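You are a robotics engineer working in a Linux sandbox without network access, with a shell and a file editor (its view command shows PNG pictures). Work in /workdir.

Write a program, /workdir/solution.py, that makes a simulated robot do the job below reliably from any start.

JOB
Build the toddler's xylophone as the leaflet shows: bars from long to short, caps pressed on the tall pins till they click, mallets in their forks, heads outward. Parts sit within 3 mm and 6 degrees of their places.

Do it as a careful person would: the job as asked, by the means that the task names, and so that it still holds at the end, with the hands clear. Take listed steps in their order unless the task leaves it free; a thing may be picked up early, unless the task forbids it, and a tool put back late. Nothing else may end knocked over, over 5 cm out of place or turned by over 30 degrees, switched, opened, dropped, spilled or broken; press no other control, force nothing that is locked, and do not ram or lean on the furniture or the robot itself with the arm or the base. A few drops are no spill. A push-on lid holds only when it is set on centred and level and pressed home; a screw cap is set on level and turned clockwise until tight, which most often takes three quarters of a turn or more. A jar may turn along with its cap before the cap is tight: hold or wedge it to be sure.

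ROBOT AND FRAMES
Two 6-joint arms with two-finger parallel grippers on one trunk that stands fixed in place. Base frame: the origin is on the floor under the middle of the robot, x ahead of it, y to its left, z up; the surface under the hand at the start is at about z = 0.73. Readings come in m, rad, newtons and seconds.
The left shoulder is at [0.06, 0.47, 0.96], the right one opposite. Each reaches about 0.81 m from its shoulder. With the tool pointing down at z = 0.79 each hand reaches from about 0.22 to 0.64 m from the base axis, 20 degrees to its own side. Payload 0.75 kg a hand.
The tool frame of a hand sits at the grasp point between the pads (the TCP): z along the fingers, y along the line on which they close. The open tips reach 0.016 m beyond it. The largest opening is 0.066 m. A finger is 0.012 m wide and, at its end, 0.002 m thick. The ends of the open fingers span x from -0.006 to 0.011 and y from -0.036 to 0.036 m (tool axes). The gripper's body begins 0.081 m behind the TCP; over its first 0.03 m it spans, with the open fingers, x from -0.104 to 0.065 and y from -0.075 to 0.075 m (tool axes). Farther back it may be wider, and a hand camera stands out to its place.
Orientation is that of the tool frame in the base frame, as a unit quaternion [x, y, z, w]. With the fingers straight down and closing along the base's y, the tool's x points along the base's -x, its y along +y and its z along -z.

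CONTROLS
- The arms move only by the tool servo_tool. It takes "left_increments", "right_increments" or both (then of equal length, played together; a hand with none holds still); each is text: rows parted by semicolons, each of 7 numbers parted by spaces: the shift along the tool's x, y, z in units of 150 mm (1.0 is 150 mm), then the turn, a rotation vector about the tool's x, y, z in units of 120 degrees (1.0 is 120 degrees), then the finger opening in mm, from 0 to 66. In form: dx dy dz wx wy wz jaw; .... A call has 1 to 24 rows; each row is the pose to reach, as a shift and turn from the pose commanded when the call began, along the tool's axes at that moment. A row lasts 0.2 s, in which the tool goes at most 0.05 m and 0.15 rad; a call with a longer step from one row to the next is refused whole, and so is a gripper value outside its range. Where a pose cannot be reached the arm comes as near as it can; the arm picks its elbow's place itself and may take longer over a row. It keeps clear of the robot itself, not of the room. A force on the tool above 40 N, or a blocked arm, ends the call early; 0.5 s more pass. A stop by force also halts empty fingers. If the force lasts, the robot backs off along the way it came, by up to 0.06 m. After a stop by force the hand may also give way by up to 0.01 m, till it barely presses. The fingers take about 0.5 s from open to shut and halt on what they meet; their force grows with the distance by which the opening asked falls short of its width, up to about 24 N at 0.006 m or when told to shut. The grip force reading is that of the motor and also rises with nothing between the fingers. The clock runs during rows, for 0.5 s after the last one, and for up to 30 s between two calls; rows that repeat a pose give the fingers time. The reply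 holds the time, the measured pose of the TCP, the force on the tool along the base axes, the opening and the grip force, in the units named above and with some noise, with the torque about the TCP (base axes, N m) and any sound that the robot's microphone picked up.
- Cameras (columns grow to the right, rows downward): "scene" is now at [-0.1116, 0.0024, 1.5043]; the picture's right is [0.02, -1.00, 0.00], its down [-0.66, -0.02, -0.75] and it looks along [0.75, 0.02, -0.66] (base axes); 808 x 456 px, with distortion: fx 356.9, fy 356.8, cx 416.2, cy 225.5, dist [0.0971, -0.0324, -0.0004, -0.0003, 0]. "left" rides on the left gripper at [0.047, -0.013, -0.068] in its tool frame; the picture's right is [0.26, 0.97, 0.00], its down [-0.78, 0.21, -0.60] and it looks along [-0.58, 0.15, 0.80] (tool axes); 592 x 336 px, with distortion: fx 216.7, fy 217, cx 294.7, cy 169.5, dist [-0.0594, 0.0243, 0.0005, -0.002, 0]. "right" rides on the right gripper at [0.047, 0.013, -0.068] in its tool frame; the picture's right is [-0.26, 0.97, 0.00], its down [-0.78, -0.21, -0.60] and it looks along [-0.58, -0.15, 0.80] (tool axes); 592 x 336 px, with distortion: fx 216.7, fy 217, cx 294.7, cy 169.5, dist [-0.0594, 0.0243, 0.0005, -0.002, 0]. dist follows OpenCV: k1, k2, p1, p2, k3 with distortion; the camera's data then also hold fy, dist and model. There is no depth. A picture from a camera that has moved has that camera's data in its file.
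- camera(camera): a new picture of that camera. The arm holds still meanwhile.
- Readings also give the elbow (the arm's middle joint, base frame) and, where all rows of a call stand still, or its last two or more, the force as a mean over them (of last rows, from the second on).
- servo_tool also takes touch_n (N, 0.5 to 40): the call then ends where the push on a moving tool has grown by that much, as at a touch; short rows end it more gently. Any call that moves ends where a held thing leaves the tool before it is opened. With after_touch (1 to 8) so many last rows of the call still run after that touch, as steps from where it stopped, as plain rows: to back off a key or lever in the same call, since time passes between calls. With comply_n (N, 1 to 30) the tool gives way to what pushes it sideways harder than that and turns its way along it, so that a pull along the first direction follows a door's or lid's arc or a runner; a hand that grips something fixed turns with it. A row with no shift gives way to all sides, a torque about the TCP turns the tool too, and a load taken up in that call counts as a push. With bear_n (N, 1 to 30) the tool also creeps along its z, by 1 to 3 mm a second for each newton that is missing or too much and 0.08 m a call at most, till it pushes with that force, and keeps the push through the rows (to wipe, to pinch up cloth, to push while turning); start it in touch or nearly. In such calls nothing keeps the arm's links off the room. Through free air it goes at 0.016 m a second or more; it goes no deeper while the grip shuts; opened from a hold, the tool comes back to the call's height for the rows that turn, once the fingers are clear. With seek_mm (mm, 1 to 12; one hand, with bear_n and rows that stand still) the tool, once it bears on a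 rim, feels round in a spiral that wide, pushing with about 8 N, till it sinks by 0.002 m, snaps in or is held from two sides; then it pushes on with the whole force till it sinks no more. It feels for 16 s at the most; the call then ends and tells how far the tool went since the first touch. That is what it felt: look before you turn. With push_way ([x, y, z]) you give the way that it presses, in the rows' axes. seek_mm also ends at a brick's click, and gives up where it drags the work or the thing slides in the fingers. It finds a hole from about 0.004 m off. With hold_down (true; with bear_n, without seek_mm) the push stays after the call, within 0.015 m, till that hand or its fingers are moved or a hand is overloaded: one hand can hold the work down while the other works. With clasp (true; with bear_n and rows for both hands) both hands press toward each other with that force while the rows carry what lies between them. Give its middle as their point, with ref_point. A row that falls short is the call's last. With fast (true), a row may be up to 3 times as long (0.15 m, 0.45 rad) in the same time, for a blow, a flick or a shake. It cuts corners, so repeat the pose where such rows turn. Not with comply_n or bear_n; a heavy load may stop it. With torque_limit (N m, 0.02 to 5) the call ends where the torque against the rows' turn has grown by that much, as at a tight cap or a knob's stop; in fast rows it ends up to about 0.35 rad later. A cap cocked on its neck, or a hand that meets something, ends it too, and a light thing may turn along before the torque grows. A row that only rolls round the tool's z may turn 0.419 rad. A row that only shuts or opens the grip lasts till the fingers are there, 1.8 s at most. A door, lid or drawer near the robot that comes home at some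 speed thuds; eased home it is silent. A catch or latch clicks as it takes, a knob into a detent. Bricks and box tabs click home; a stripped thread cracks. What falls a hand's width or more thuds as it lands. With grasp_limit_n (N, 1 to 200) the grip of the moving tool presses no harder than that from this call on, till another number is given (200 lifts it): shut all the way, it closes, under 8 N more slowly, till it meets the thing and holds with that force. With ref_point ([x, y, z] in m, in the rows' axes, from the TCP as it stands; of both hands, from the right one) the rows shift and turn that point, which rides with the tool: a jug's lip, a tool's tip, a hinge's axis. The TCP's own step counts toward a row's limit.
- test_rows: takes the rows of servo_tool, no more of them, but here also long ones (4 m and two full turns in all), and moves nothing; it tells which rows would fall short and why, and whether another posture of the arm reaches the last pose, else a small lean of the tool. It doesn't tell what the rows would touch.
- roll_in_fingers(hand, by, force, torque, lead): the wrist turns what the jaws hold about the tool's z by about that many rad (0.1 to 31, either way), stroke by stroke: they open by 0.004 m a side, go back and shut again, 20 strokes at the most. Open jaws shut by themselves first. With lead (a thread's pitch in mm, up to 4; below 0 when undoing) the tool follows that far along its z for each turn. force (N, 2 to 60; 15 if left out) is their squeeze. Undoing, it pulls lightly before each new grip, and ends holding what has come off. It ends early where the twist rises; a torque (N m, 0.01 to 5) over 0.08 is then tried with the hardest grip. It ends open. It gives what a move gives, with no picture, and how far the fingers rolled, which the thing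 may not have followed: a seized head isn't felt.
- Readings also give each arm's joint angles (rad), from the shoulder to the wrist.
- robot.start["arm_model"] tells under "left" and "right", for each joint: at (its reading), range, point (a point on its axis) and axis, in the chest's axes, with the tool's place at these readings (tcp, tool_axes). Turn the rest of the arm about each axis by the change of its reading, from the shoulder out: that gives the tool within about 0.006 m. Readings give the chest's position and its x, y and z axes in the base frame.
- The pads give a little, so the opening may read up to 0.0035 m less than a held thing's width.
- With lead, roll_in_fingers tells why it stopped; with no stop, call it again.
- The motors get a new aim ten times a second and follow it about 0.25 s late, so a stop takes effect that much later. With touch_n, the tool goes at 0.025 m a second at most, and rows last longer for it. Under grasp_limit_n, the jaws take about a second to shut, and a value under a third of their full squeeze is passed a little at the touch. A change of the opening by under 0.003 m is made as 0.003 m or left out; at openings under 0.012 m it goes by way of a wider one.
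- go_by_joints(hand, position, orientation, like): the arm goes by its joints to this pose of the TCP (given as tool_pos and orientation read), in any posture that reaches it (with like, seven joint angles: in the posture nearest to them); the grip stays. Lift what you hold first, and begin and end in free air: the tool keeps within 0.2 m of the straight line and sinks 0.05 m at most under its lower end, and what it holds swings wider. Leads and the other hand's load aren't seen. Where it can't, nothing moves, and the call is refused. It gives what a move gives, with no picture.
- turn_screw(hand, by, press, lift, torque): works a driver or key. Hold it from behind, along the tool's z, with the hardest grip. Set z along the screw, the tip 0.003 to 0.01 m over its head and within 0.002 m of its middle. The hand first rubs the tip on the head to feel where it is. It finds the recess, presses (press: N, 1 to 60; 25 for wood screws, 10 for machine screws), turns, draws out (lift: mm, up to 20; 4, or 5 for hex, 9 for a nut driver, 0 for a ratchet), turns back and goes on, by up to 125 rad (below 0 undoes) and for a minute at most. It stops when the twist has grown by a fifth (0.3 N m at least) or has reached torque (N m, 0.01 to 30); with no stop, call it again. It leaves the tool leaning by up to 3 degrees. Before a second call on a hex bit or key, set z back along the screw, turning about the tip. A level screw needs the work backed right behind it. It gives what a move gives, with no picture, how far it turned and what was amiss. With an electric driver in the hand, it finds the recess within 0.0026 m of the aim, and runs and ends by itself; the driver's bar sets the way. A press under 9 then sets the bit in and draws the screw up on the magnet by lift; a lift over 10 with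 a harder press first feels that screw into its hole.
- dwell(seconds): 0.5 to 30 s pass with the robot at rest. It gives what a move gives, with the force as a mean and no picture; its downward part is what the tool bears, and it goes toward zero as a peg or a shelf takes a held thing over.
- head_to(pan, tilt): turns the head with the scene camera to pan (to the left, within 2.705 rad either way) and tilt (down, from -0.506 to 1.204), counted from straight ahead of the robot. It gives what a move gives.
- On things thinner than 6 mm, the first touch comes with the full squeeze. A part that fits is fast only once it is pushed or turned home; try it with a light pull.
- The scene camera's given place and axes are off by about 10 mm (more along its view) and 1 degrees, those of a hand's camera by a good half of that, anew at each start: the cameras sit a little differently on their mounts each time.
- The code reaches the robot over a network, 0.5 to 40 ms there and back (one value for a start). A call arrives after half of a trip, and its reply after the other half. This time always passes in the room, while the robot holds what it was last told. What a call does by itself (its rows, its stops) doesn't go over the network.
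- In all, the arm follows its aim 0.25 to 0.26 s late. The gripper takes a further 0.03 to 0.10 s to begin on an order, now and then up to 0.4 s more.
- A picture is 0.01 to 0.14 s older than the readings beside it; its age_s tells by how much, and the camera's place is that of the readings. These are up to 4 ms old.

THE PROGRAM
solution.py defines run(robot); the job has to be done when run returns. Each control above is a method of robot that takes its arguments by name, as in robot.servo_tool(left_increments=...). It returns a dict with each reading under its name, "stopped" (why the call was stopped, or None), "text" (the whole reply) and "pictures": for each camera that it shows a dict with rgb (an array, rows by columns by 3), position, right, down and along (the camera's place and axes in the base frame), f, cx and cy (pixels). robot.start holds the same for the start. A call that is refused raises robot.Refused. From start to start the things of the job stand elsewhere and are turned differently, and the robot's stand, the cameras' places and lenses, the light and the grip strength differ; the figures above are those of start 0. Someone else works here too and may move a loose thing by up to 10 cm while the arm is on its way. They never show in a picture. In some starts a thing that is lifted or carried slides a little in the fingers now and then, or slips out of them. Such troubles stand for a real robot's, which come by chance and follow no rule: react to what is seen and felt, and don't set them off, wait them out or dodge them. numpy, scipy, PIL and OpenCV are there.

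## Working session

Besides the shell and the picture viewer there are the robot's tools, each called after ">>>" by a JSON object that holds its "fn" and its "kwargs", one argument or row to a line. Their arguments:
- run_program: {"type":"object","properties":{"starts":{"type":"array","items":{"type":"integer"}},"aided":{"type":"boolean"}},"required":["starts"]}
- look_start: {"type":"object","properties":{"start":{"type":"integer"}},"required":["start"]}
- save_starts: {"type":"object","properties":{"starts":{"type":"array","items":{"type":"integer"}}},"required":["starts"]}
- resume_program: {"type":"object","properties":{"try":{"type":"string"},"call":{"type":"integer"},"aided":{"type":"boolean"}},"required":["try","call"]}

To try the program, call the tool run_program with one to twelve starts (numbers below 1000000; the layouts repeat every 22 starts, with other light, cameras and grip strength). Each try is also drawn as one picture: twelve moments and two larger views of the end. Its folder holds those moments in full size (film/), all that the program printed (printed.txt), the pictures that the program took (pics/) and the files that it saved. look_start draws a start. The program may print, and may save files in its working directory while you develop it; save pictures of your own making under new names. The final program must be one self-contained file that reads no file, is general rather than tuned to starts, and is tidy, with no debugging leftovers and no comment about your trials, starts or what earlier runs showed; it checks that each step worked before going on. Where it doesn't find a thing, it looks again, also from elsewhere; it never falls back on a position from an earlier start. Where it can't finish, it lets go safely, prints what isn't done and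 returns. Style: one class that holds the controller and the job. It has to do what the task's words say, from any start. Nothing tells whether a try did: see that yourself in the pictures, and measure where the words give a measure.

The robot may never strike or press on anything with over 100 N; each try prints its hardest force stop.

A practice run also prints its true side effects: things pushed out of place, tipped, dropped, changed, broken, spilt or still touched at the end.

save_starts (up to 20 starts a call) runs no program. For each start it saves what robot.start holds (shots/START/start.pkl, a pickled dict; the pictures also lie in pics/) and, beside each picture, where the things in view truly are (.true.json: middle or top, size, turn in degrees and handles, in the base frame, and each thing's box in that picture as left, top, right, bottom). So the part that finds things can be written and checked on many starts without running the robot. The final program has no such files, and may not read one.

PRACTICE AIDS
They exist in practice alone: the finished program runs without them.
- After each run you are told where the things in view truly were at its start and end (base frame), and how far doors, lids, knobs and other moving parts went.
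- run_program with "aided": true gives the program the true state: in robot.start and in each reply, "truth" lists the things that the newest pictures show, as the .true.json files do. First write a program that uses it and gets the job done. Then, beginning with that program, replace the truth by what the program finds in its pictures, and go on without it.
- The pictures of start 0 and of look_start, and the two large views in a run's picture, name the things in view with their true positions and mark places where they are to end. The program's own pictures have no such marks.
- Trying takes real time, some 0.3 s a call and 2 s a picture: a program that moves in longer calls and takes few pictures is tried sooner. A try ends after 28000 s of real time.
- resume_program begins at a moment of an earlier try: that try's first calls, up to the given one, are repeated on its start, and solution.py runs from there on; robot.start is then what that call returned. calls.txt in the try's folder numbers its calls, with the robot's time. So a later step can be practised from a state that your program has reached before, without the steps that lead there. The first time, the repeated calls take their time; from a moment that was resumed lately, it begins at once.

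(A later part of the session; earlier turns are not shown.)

```bash
cd /workdir; wc -l src/*.py; cat dev/mk.sh; cat src/a_geometry.py src/b_models.py
```

```text
   178 src/a_geometry.py
   355 src/b_models.py
   327 src/c_vision.py
   345 src/d_control.py
   215 src/e_survey.py
   184 src/f_plan.py
   304 src/g_job.py
   184 src/h_run.py
  2092 total
#!/bin/bash
# builds solution.py from src/, with optional dev tails
cd /workdir; cat src/*.py > dev/main.py; cat dev/main.py "$@" > solution.py; python3 -m py_compile solution.py && wc -l solution.py
"""Builds the toy xylophone: bars on the pins, caps on the tall pins, mallets in the forks.

The arms' readings are calibrated against the xylophone's frame, and every part is measured
with a hand camera before it is gripped and again in the grip. Lengths are in metres; the
world's axes are those of the robot's base, with z counted from the top of the mat.
"""
from contextlib import suppress
from functools import partial
from itertools import product
from types import SimpleNamespace

import cv2
import numpy as np
from scipy import ndimage
from scipy.spatial.transform import Rotation

MM = 0.001
DEG = np.pi / 180
EX, EY, EZ = np.eye(3)


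# ---------------------------------------------------------------- poses

def turn(vector):
    return Rotation.from_rotvec(vector).as_matrix()


def about(axis, angle):
    return turn(np.multiply.outer(angle, axis))


def pose(rotation, position):
    shape = np.broadcast_shapes(np.shape(rotation)[:-2], np.shape(position)[:-1])
    T = np.zeros(shape + (4, 4))
    T[..., :3, :3], T[..., :3, 3], T[..., 3, 3] = rotation, position, 1
    return T


def shift(x=0.0, y=0.0, z=0.0):
    return pose(np.eye(3), [x, y, z])


def flat(x, y, z, yaw):
    return pose(about(EZ, yaw), [x, y, z])


def heading(T):
    return np.arctan2(T[1, 0], T[0, 0])


def inv(T):
    return np.linalg.inv(T)


def apply(T, points):
    return np.asarray(points) @ np.swapaxes(T[..., :3, :3], -1, -2) + (
        T[:3, 3] if T.ndim == 2 else T[..., None, :3, 3])


def from_twist(x):
    return pose(turn(x[..., 3:]), x[..., :3])


def to_twist(T):
    return np.concatenate([T[..., :3, 3], Rotation.from_matrix(T[..., :3, :3]).as_rotvec()], -1)


def stride(poses):
    """The steps from pose to pose, as shares of what a plain row of the servo may be."""
    steps = to_twist(inv(poses[:-1]) @ poses[1:])
    return np.maximum(length(steps[:, :3]) / 0.05, length(steps[:, 3:]) / 0.15)


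def length(v):
    return np.linalg.norm(v, axis=-1)


def unit(v):
    return v / np.maximum(length(v), 1e-12)[..., None]


def grid(*axes):
    """All combinations of the values, one to a row."""
    return np.stack(np.meshgrid(*axes, indexing="ij"), -1).reshape(-1, len(axes))


def lack(value, ample):
    """A cost that rises from 0 to 1 as the value falls from ample to nothing, and is endless below that."""
    return np.where(value > 0, (1 - np.minimum(value / ample, 1)) ** 2, np.inf)


def cheapest_few(costs, count):
    """The numbers of the least costs that aren't endless."""
    return np.argsort(costs)[:min(count, np.isfinite(costs).sum())]


def spread(millimetres, degrees):
    """Covariance of a pose from its standard deviations."""
    return np.diag(np.r_[np.ones(3) * millimetres * MM, np.ones(3) * degrees * DEG] ** 2)


def spread_in(R, millimetres, degrees):
    """The same in a thing's own axes R, from standard deviations along the outer axes."""
    both = np.kron(np.eye(2), R[:3, :3])
    return both.T @ spread(np.array(millimetres), np.array(degrees)) @ both


def leaning(azimuth, tilt):
    """The tool's axes when it leans by tilt toward azimuth, with its camera on top."""
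    return about(EZ, azimuth) @ about(EY, -np.asarray(tilt)) @ np.diag([1.0, -1.0, -1.0])


# ---------------------------------------------------------------- the arms

HANDS = ("left", "right")
SIDE = {"left": 1, "right": -1}
SHOULDER = {"left": np.array([0.06, 0.47, 0.96]), "right": np.array([0.06, -0.47, 0.96])}
UPPER_ARM, FOREARM, HAND_LENGTH = 0.3059, 0.3, 0.2
JOINT_LOW = np.array([-1.7, -1.0, 0.22, -2.2, 0.25, -3.0])
JOINT_HIGH = np.array([1.7, 1.40, 2.7, 2.2, 2.1, 3.0])
JOINT_SPARE = np.array([0.1, 0.014, 0.12, 0.3, 0.15, 0.04])      # beyond the working range, short of the stops
JOINT_STIFFNESS = np.array([280, 280, 250, 85, 70, 70])          # N m per rad
JOINT_ZERO = np.array([0, 0.1974, -0.1974, 0, 0, 0])
MOUNT = {"left": from_twist(np.r_[0.0474, -0.013, -0.0677, np.radians([-31.15, -23.96, 72.41])]),
         "right": from_twist(np.r_[0.0474, 0.013, -0.0677, np.radians([-25.7, -33.38, 100.81])])}


def joint_signs(hand):
    return np.where([1, 0, 0, 1, 0, 1], -SIDE[hand], 1)


def forward(hand, q):
    """The tool's pose in the base frame. The joints turn about z, y, y, z, y, z in turn."""
    upper = about(EZ, q[..., 0]) @ about(EY, q[..., 1])
    fore = upper @ about(EY, q[..., 2])
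    tool = fore @ about(EZ, q[..., 3]) @ about(EY, q[..., 4]) @ about(EZ, q[..., 5])
    reach = UPPER_ARM * upper[..., 2] + FOREARM * fore[..., 2] + HAND_LENGTH * tool[..., 2]
    return pose(tool, SHOULDER[hand] + reach)


def inverse(hand, T):
    """Joint angles for a tool pose, elbow up. Out of reach, the elbow's angle is negative."""
    wrist = T[..., :3, 3] - HAND_LENGTH * T[..., :3, 2] - SHOULDER[hand]
    waist = np.arctan2(wrist[..., 1], wrist[..., 0])
    cosine = ((wrist ** 2).sum(-1) - UPPER_ARM ** 2 - FOREARM ** 2) / (2 * UPPER_ARM * FOREARM)
    elbow = np.arccos(np.clip(cosine, -1, 1)) - np.maximum(cosine - 1, 0)
    shoulder = (np.arctan2(length(wrist[..., :2]), wrist[..., 2])
                - np.arctan2(FOREARM * np.sin(elbow), UPPER_ARM + FOREARM * np.cos(elbow)))
    R = about(EY, -shoulder - elbow) @ about(EZ, -waist) @ T[..., :3, :3]
    return np.stack([waist, shoulder, elbow, np.arctan2(R[..., 1, 2], R[..., 0, 2]),
                     np.arccos(np.clip(R[..., 2, 2], -1, 1)), np.arctan2(R[..., 2, 1], -R[..., 2, 0])], -1)


def leeway(q):
    """How far the joints are from the ends of their working range."""
    return np.minimum(q - JOINT_LOW, JOINT_HIGH - q).min(-1)


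def sagging(q):
    """By how much each joint's trail is scaled: the shoulder's grows with the arm's outreach."""
    scale = np.ones_like(q)
    scale[..., 1] = np.maximum(0.3, (np.sin(q[..., 1]) + np.sin(q[..., 1] + q[..., 2])) / 1.85)
    return scale


def raised(hand, q, height):
    """Joint angles for the tool that much higher, and drawn in a little."""
    T = forward(hand, q)
    inward = unit((SHOULDER[hand] - T[:3, 3]) * [1, 1, 0])
    above = inverse(hand, shift(*(height * (EZ + 0.25 * inward))) @ T)
    above[5] = q[5] + (above[5] - q[5] + np.pi) % (2 * np.pi) - np.pi
    return np.clip(above, JOINT_LOW, JOINT_HIGH)


def lookout(hand, spot):
    azimuth, tilt, x, y, z = spot
    return pose(leaning(SIDE[hand] * azimuth * DEG, tilt * DEG), [x, SIDE[hand] * y, z])


# ---------------------------------------------------------------- shapes of the things
# The frame's own axes: x away from the robot, y to the left, origin under the plate's middle.

MAT_HEIGHT, TABLE, MAT_BORDER = 0.739, -9 * MM, 7 * MM
PLATE_NEAR, PLATE_FAR, PLATE_HALF_WIDTH = -91.1 * MM, 93 * MM, 185 * MM
PLATE_BOTTOM, PLATE_TOP = 2.2 * MM, 14.2 * MM
PLATE_TAPER = 0.0435                                         # the slope of its far edge
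BAR_NAMES = ("red", "orange", "yellow", "green", "teal", "blue", "purple", "pink")
BAR_LENGTH = 0.16 * 2 ** (-np.array([0, 2, 4, 5, 7, 9, 11, 12]) / 24)
BAR_WIDTH, BAR_THICKNESS, HOLE_RADIUS = 24 * MM, 11 * MM, 3.5 * MM
HOLE_OFFSET = 0.276 * BAR_LENGTH
SLOT_X, SLOT_Y = 33.4 * MM, (3.5 - np.arange(8)) * 44 * MM
DOT_RADIUS = 8.7 * MM
RAILS = ((70.85 * MM, 0.0435), (-3.93 * MM, -0.0443))        # x at the middle, and slope
RAIL_TOP, RAIL_HALF_LENGTH, FELT_HALF_WIDTH = 32.9 * MM, 175.8 * MM, 6 * MM
BAR_SEAT, TALL_PIN, SHORT_PIN = RAIL_TOP + 6.5 * MM, RAIL_TOP + 22 * MM, RAIL_TOP + 16 * MM
CAP_RADIUS, CAP_HEIGHT, CAP_SEAT = 8 * MM, 14 * MM, RAIL_TOP + 20 * MM
FORK_X, FORK_Y, FORK_SEAT = -74.5 * MM, (35 * MM, 135 * MM), 15.5 * MM
HEAD_Y, HEAD_RADIUS, HANDLE_RADIUS, HANDLE_LENGTH = 165.3 * MM, 13 * MM, 6.05 * MM, 148 * MM

WOOD = np.array([185.0, 150.0, 100.0])
DOT_COLOURS = np.array([[170, 35, 20], [205, 115, 15], [195, 160, 30], [80, 125, 40],
                        [45, 125, 105], [45, 80, 120], [110, 60, 120], [195, 125, 115]], float)
BAR_HUES = np.array([9, 27.5, 44.4, 88, 167, 208.5, 292, 359])
BAR_SATURATIONS = np.array([0.86, 0.82, 0.71, 0.59, 0.54, 0.42, 0.34, 0.31])
BAR_CHROMAS = np.array([145, 160, 150, 72, 68, 60, 42, 62])


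def box(T, half):
    return SimpleNamespace(T=T, half=np.asarray(half, float))


def moved(T, boxes):
    return [box(T @ b.T, b.half) for b in boxes]


TRUNK_PLATE = box(shift(), [0.19, 1, 0.11])


def leaflet_box(mat):
    """The leaflet stands behind the mat's middle and leans back."""
    return box(mat.T @ pose(about(EY, 15 * DEG), [mat.half[0] + 5 * MM, 0, 0]) @ shift(0.03, 0, 0.13), [0.03, 0.19, 0.14])


def fork_boxes(x, y, floor):
    return [box(shift(x, y, floor + 11 * MM), np.array([12.5, 5, 11]) * MM)]


def plate_boxes():
    return [box(shift(-3 * MM, 0, PLATE_TOP / 2), [88 * MM, PLATE_HALF_WIDTH, PLATE_TOP / 2]),
            box(flat(PLATE_FAR - 10 * MM, 0, PLATE_TOP / 2, -PLATE_TAPER), [10 * MM, PLATE_HALF_WIDTH, PLATE_TOP / 2])]


def rail_boxes():
    return [box(flat(x, 0, RAIL_TOP / 2, -slope), [7 * MM, RAIL_HALF_LENGTH, RAIL_TOP / 2]) for x, slope in RAILS]


def frame_boxes():
    """What stands on the plate: rails, pins and forks."""
    boxes = rail_boxes()
    for y, offset in zip(SLOT_Y, HOLE_OFFSET):
        for x, top in ((SLOT_X + offset, TALL_PIN), (SLOT_X - offset, SHORT_PIN)):
            boxes.append(box(shift(x, y, (top + RAIL_TOP) / 2), [2.5 * MM, 2.5 * MM, (top - RAIL_TOP) / 2]))
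    for y in FORK_Y:
        boxes += fork_boxes(FORK_X, y, PLATE_TOP) + fork_boxes(FORK_X, -y, PLATE_TOP)
    return boxes


def bar_boxes(index):
    return [box(np.eye(4), [BAR_LENGTH[index] / 2, BAR_WIDTH / 2, BAR_THICKNESS / 2])]


def cap_boxes():
    return [box(np.eye(4), [0.9 * CAP_RADIUS, 0.9 * CAP_RADIUS, CAP_HEIGHT / 2])]


def mallet_boxes():
    """The mallet's origin is the middle of its head; the handle points along -x."""
    return [box(np.eye(4), [0.9 * HEAD_RADIUS] * 3),
            box(shift(-HANDLE_LENGTH / 2), [HANDLE_LENGTH / 2, HANDLE_RADIUS, HANDLE_RADIUS])]


def corners_of(boxes):
    return np.array([apply(b.T, grid(*[(-1, 1)] * 3) * b.half) for b in boxes])


def finger_pieces(jaw):
    """The fingers as convex pieces of eight corners each, in the tool's axes, tips first."""
    # Each cut: z, the x of its lower side, and x and y of its upper inner and outer corner.
    cuts = np.array([[16, -1, 9.1, -0.2, 9.1, 2], [-16, -12.4, 19, 2.5, 15.8, 15.7],
                     [-45, -22.6, 27, 5.5, 21.5, 30], [-72, -27, 27, 10, 24, 36]]) * MM
    rings = np.stack([cuts[:, [1, 3, 0]], cuts[:, [1, 5, 0]], cuts[:, [2, 3, 0]], cuts[:, [4, 5, 0]]], 1) + jaw / 2 * EY
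    return np.array([rings[k:k + 2].reshape(8, 3) * [1, side, 1] for k in range(3) for side in (1, -1)])


def body_pieces(hand):
    """The rest of the hand, a little larger than life: rail, motor, wrist, camera and camera block."""
    spans = np.array([[[-30, 30], [-79, 79], [-105, -69]], [[-30, 30], [-28, 28], [-150, -100]],
                      [[-45, 45], [-45, 45], [-240, -140]], [[25, 65], [0, 26 * SIDE[hand]], [-88, -62]],
                      [[-85, -25], [-15, 15], [-145, -115]]]) * MM
    block = box(pose(about(EY, 25 * DEG), np.array([-88, 0, -117]) * MM), np.array([24, 24, 17]) * MM)
    return np.concatenate([[grid(*span) for span in spans], corners_of([block])])


def clearances(pieces, poses, boxes, enough=0.04):
    """For each pose, the least gap between the convex pieces and the boxes (by separating axes)."""
    back = inv(np.array([b.T for b in boxes]))
    halves = np.array([b.half for b in boxes])
    ends = np.array([(a, a + bit) for bit in (1, 2, 4) for a in range(8) if not a & bit]).T
    middles = pieces.mean(1)
    reach = length(pieces - middles[:, None]).max(1) + enough
    gaps = np.full(len(poses), enough)
    for first in range(0, len(poses), 100):
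        in_boxes = back @ poses[first:first + 100, None]
        outside = np.maximum(abs(apply(in_boxes, middles)) - halves[:, None], 0)
        at, which, piece = np.nonzero(outside ** 2 @ np.ones(3) < reach ** 2)
        corners = np.swapaxes(apply(in_boxes[at, which], pieces[piece]), 0, 1).copy()
        rough = (np.maximum(corners.min(0), -corners.max(0)) - halves[which]).max(1)
        at, which, near, rough = (values[rough < enough] for values in (at, which, np.swapaxes(corners, 0, 1), rough))
        edges = near[:, ends[1]] - near[:, ends[0]]
        faces = np.cross(edges[:, [0, 3, 4, 7, 0, 3]], edges[:, [4, 7, 8, 11, 8, 11]])
        axes = unit(np.concatenate([faces] + [np.cross(edges, axis) for axis in (EX, EY, EZ)], 1) + 1e-12)
        spans = near @ np.swapaxes(axes, 1, 2)
        fine = np.maximum(spans.min(1), -spans.max(1)) - (abs(axes) @ halves[which, :, None])[..., 0]
        np.minimum.at(gaps, first + at, np.maximum(fine.max(1), rough))
    return gaps


# ---------------------------------------------------------------- outlines for fitting
# An outline has a row for each point: its place, the edge's direction, the way out of the thing,
# and the mix of colours that grows outward (zeros where any change of colour will do).

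def edge(a, b, outward, mix=(0, 0, 0), step=4 * MM):
    a, b = np.asarray(a, float), np.asarray(b, float)
    count = max(2, int(length(b - a) / step))
    points = a + np.outer((np.arange(count) + 0.5) / count, b - a)
    return np.c_[points, np.tile(np.r_[unit(b - a), outward, mix], (count, 1))]


def ring(centre, radius, mix=(0, 0, 0), count=16):
    angle = np.arange(count) * 2 * np.pi / count
    out = np.c_[np.cos(angle), np.sin(angle), 0 * angle]
    return np.c_[centre + radius * out, np.cross(EZ, out), out, np.tile(mix, (count, 1))]


def carried(outline, T):
    rows = (outline.reshape(-1, 4, 3) @ T[:3, :3].T).reshape(-1, 12)
    return np.c_[rows[:, :3] + T[:3, 3], rows[:, 3:9], outline[:, 9:]]


def frame_outline(seated, eye):
    """The frame's edges and dots, with the parts that are on it."""
    rows = [carried(part.outline(apply(inv(part.seat), eye)), part.seat)[::2] for part in seated]
    widening = PLATE_TAPER * PLATE_HALF_WIDTH
    corners = np.array([[PLATE_FAR - widening, -PLATE_HALF_WIDTH, 0], [PLATE_FAR + widening, PLATE_HALF_WIDTH, 0],
                        [PLATE_NEAR, PLATE_HALF_WIDTH, 0], [PLATE_NEAR, -PLATE_HALF_WIDTH, 0]])
    for a, b in zip(corners, np.roll(corners, -1, 0)):
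        rounded, out = 12 * MM * unit(b - a), np.cross(unit(b - a), EZ)
        level = EZ * (PLATE_TOP if (eye - a) @ out < 0 else PLATE_BOTTOM)
        rows.append(edge(a + rounded + level, b - rounded + level, out, (-0.8, -0.2, 0.3)))
    for x, slope in RAILS:
        middle, along = np.array([x, 0, RAIL_TOP]), RAIL_HALF_LENGTH * np.array([slope, 1, 0])
        for side in (1, -1):
            across = side * FELT_HALF_WIDTH * EX
            rows.append(edge(middle + across - along, middle + across + along, side * EX, (0.6, 0.4, 0)))
            end = middle + side * along
            rows.append(edge(end - 4 * MM * EX, end + 4 * MM * EX, side * EY, (0.6, 0.4, 0), 2 * MM))
    for y, colour in zip(SLOT_Y, DOT_COLOURS):
        mix = WOOD - colour
        rows.append(ring([SLOT_X, y, PLATE_TOP], DOT_RADIUS, unit(mix - 0.7 * WOOD * (mix @ WOOD) / (WOOD @ WOOD))))
    return np.vstack(rows)


def finger_outline(jaw, eye):
    rows, lighter = [], (0.5, 0.3, 0.4)
    for side in (1, -1):
        def at(x, y, z):
            return np.array([x * MM, side * (jaw / 2 + y * MM), z * MM])
        rows.append(edge(at(9.5, 2.67, 14.1), at(14.26, 12.9, -9.6), EX, lighter, 1.3 * MM))
        if side * eye[1] < jaw / 2 - 2 * MM:
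            rows.append(edge(at(-1.7, 0.11, 13.2), at(-16.44, 4.22, -27.7), -EX, lighter, 1.8 * MM))
            rows.append(edge(at(7.2, -0.17, 16), at(1.3, -0.17, 16), EZ, lighter, 0.9 * MM))
    return np.vstack(rows)


def bar_outline(index, eye):
    half = np.array([BAR_LENGTH[index], BAR_WIDTH, BAR_THICKNESS]) / 2
    rows = []
    for along, first, second in ((0, 1, 2), (1, 2, 0), (2, 0, 1)):
        for signs in grid((1, -1), (1, -1)):
            out = np.zeros(3)
            out[[first, second]] = signs
            facing = (eye - out * half) * out > 0
            if facing.sum() == 1:
                reach = np.eye(3)[along] * (half - 1.5 * MM)
                rows.append(edge(out * half - reach, out * half + reach, out, step=(3 if along == 0 else 1.5) * MM))
    for end in (1, -1):
        rows.append(ring([end * HOLE_OFFSET[index], 0, np.copysign(half[2], eye[2])], HOLE_RADIUS, count=14))
    return np.vstack(rows)


def turned_outline(eye, profile, count, step):
    """The silhouette of a convex thing that is round about z. The profile gives radii and heights, upward."""
    radii, heights = np.transpose(profile)
    faces = np.vstack([[0, -1], np.c_[np.diff(heights), -np.diff(radii)], [0, 1]])
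    rows = []
    for k, (radius, z) in enumerate(profile):
        rim = ring([0, 0, z], radius, count=count)
        outs = [unit(rim[:, 6:9] * sideways + EZ * upward) for sideways, upward in faces[k:k + 2]]
        rim[:, 6:9] = unit(outs[0] + outs[1])
        rows.append(rim[np.not_equal(*[((eye - rim[:, :3]) * out).sum(1) > 0 for out in outs])])
    if length(eye[:2]) > radii[0]:
        for angle in np.arctan2(eye[1], eye[0]) + np.array([1, -1]) * np.arccos(radii[0] / length(eye[:2])):
            out = np.array([np.cos(angle), np.sin(angle), 0])
            rows.append(edge(radii[0] * out + heights[0] * EZ, radii[0] * out + heights[1] * EZ, out, step=step))
    return np.vstack(rows)


def cap_outline(eye):
    """A cap's hole is at its -z end; the other end is bevelled."""
    half = CAP_HEIGHT / 2
    rows = turned_outline(eye, ((CAP_RADIUS, -half), (CAP_RADIUS, half - 3 * MM), (0.8 * CAP_RADIUS, half)), 48, 2 * MM)
    close_above = length(eye) < 0.104 and unit(eye)[2] > 0.9
    return np.vstack([rows, ring(half * EZ, 0.8 * CAP_RADIUS, count=48)]) if close_above else rows


def mallet_outline(eye):
    lying = about(EY, -90 * DEG)
    handle = turned_outline(eye @ lying, ((HANDLE_RADIUS, HEAD_RADIUS + 2 * MM), (HANDLE_RADIUS, HANDLE_LENGTH)), 20, 2.5 * MM)
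    handle = handle[handle[:, 2] > HEAD_RADIUS + 2.5 * MM]
    red = 0.98 * HEAD_RADIUS
    sine = red / length(eye)
    head = ring([0, 0, red * sine], red * np.sqrt(1 - sine ** 2), (-0.6, 0.8, 0), 48)
    facing = turn(unit(np.cross(EZ, eye)) * np.arccos(unit(eye)[2]))
    return np.vstack([carried(handle, pose(lying, np.zeros(3))), carried(head, pose(facing, np.zeros(3)))])


# ---------------------------------------------------------------- the parts and their places
# A grip is the tool's pose in a part's axes. Each comes with a cost: 0 for the best of them.

PAD = np.array([4, 0, 13.5]) * MM        # the spot between the fingertips that is brought to a part's middle
TIP = np.array([0, 0, 16]) * MM          # the spot with which the shut fingers press
SIGHT = about(EY, 28 * DEG)              # turns the hand camera's line of sight to that spot onto the tool's z
JAW_SPARE = 9 * MM
BAR_BALANCE = 49 * MM                    # a bar that is held farther from its middle isn't put on its pins
UPSIDE_DOWN = pose(about(EY, np.pi), np.zeros(3))


def bar_grips(index):
    """Grips near the middle, at the very ends for a bar that lies close beside another, and for one that stands on its edge."""
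    ends = np.outer((1, -1), BAR_LENGTH[index] / 2 - np.array([6, 16]) * MM).ravel()
    along, tilt, roll = np.vstack([
        grid(np.r_[np.arange(-35, 46, 10) * MM, ends[abs(ends) > BAR_BALANCE]], np.arange(-55, 56, 5) * DEG, [0]),
        grid(np.arange(-35, 46, 20) * MM, np.arange(-50, 51, 10) * DEG, (90 * DEG, -90 * DEG))]).T
    grips = pose(leaning(0 * tilt, tilt), np.c_[along, 0 * along, np.where(roll, 7 * MM, 1.5 * MM)]) @ shift(*-PAD)
    return pose(about(EX, roll), np.zeros(3)) @ grips, np.minimum(((along - 5 * MM) / 0.025) ** 2, 4)


def cap_grips():
    """Grips across the cap, and by its two ends for one that lies against something."""
    higher, tilt = grid((0, 3 * MM), np.arange(-180, 180, 5) * DEG).T
    across = pose(leaning(0 * tilt, tilt), np.outer(higher * np.sign(np.cos(tilt)), EZ))
    by_ends = pose(about(EZ, np.arange(0, 15, 5) * DEG) @ about(EX, 90 * DEG), np.zeros(3))
    return np.concatenate([across, by_ends, UPSIDE_DOWN @ by_ends]) @ shift(*-PAD), np.r_[1.0 * (higher > 0), [2.5] * 6]


def mallet_grips():
    """Grips on the handle and on the head, and a coarser set of shallow ones for a mallet that lies among things."""
    along, azimuth, tilt, depth = np.vstack([
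        grid(np.arange(-65, -19, 5), (0, 180), np.arange(-55, 56, 5), [4]),
        grid([0], np.arange(-90, 91, 6), np.arange(-180, 180, 6), [4]),
        grid(np.arange(-125, -19, 15), (0, 180), np.arange(-55, 56, 10), [0]),
        grid([0], np.arange(-90, 91, 12), np.arange(-180, 180, 12), [0])]).T * np.c_[[MM, DEG, DEG, MM]]
    grips = pose(leaning(azimuth, tilt), np.outer(along, EX)) @ pose(np.eye(3), np.outer(depth, EZ) - PAD)
    pieces = np.concatenate([finger_pieces(2 * HEAD_RADIUS), body_pieces("left"), body_pieces("right")])
    clear = (along < 0) | (clearances(pieces, grips, mallet_boxes()[1:]) > 3 * MM)
    costs = np.where(along < 0, (np.minimum(along + 0.065, 0) / 0.03) ** 2, 1.5) + 2.5 * (depth == 0)
    return grips[clear], costs[clear]


def new_part(kind, index=None):
    """A part's pose T is None while it is held or isn't known; its seat is its pose on the frame.

    Its symmetries are the turns that leave it as it is, its rests the ways that it can lie on a level,
    its tumbles the ways that it can have fallen, and its marks the points that have to meet the frame.
    """
    part = SimpleNamespace(kind=kind, index=index, name=kind, T=None, seat=None, in_hand=None, failures=0, shoves=0, snags=0)
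    yaws = np.arange(0, 360, 15) * DEG
    if kind == "bar":
        part.name, part.boxes, part.outline = BAR_NAMES[index] + " bar", bar_boxes(index), partial(bar_outline, index)
        part.grips, part.costs = bar_grips(index)
        part.symmetries = pose(about(EZ, [0, np.pi]), np.zeros(3))
        part.rests = np.concatenate([pose(about(EZ, yaws[:12]), EZ * BAR_THICKNESS / 2),
                                     pose(about(EZ, yaws[:12:2]) @ about(EX, 90 * DEG), EZ * BAR_WIDTH / 2)])
        part.tumbles = about(EX, np.arange(-75, 91, 15) * DEG)
        part.marks = np.array([[end * HOLE_OFFSET[index], 0, -BAR_THICKNESS / 2] for end in (1, -1)])
    elif kind == "cap":
        part.boxes, part.outline = cap_boxes(), cap_outline
        part.grips, part.costs = cap_grips()
        part.symmetries = pose(about(EZ, yaws), np.zeros(3))
        part.rests = np.concatenate([[shift(z=CAP_HEIGHT / 2)], pose(about(EZ, yaws) @ about(EY, 90 * DEG), EZ * CAP_RADIUS)])
        part.tumbles = part.rests[[0, *range(1, 25, 2)], :3, :3]
        part.marks = np.array([[0, 0, -CAP_HEIGHT / 2]])
    else:
        part.boxes, part.outline = mallet_boxes(), mallet_outline
        part.grips, part.costs = mallet_grips()
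        part.symmetries = pose(about(EX, np.arange(0, 360, 6) * DEG), np.zeros(3))
        part.rests = pose(about(EZ, yaws) @ about(EY, (HANDLE_RADIUS - HEAD_RADIUS) / HANDLE_LENGTH), EZ * HEAD_RADIUS)
        part.tumbles = [np.eye(3)]
        part.marks = np.array([[y - HEAD_Y, 0, 0] for y in FORK_Y])
    return part


def width_in(part, grip):
    """How wide the fingers have to be to pass the part."""
    if part.kind == "mallet":
        return 2 * np.where(apply(grip, [PAD])[..., 0, 0] > -HEAD_RADIUS, HEAD_RADIUS, HANDLE_RADIUS)
    if part.kind == "cap":
        return np.where(abs(grip[..., 2, 1]) > 0.7, CAP_HEIGHT, 2 * CAP_RADIUS)
    skew = np.round(np.arcsin(abs(grip[..., 0, 1])) / (6 * DEG)) * 6 * DEG
    return np.where(abs(grip[..., 2, 1]) > 0.8, BAR_THICKNESS, BAR_WIDTH / np.cos(skew) + 26 * MM * np.tan(skew))


def askew(tools, skew):
    """The tool's poses with the fingertips levelled and turned about the vertical."""
    across = tools[..., :3, 1]
    middle = apply(tools, [PAD])[..., 0, :] - 11 * MM * tools[..., :3, 2] * [1, 1, 0]
    swing = about(EZ, skew) @ turn(np.cross(across, unit(across * [1, 1, 0])))
    return pose(swing, middle) @ pose(np.eye(3), -middle) @ tools


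def pushed(T, spot, way, radius):
    """The poses through which a thing of that radius slides from T when a finger takes a spot of it along the way."""
    poses, count = [T], max(10, int(length(way) / (4 * MM)))
    for touch in np.linspace(spot, spot + way, count, endpoint=False):
        arm = (touch - poses[-1][:3, 3]) * [1, 1, 0]
        swing = np.cross(arm, way / count)[2] / (radius ** 2 + arm @ arm)
        poses.append(flat(*(touch + way / count), swing) @ shift(*-touch) @ poses[-1])
    return poses[2:]


def new_places():
    """The places on the frame in the order of the leaflet. The caps go on from the middle outward."""
    def place(kind, index, name, seat):
        return SimpleNamespace(kind=kind, index=index, name=name, seat=seat, part=None, meant=None, clicked=False, done=False)

    bars = [place("bar", k, f"the {name} bar", shift(SLOT_X, SLOT_Y[k], BAR_SEAT))
            for k, name in enumerate(BAR_NAMES)]
    caps = [place("cap", k, f"the {BAR_NAMES[k]} bar's cap", shift(SLOT_X + HOLE_OFFSET[k], SLOT_Y[k], CAP_SEAT))
            for k in (3, 4, 2, 5, 1, 6, 0, 7)]
    mallets = [place("mallet", None, f"the {hand} mallet", flat(FORK_X, side * HEAD_Y, PLATE_TOP + FORK_SEAT, side * np.pi / 2))
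               for hand, side in SIDE.items()]
    return bars + caps + mallets
```

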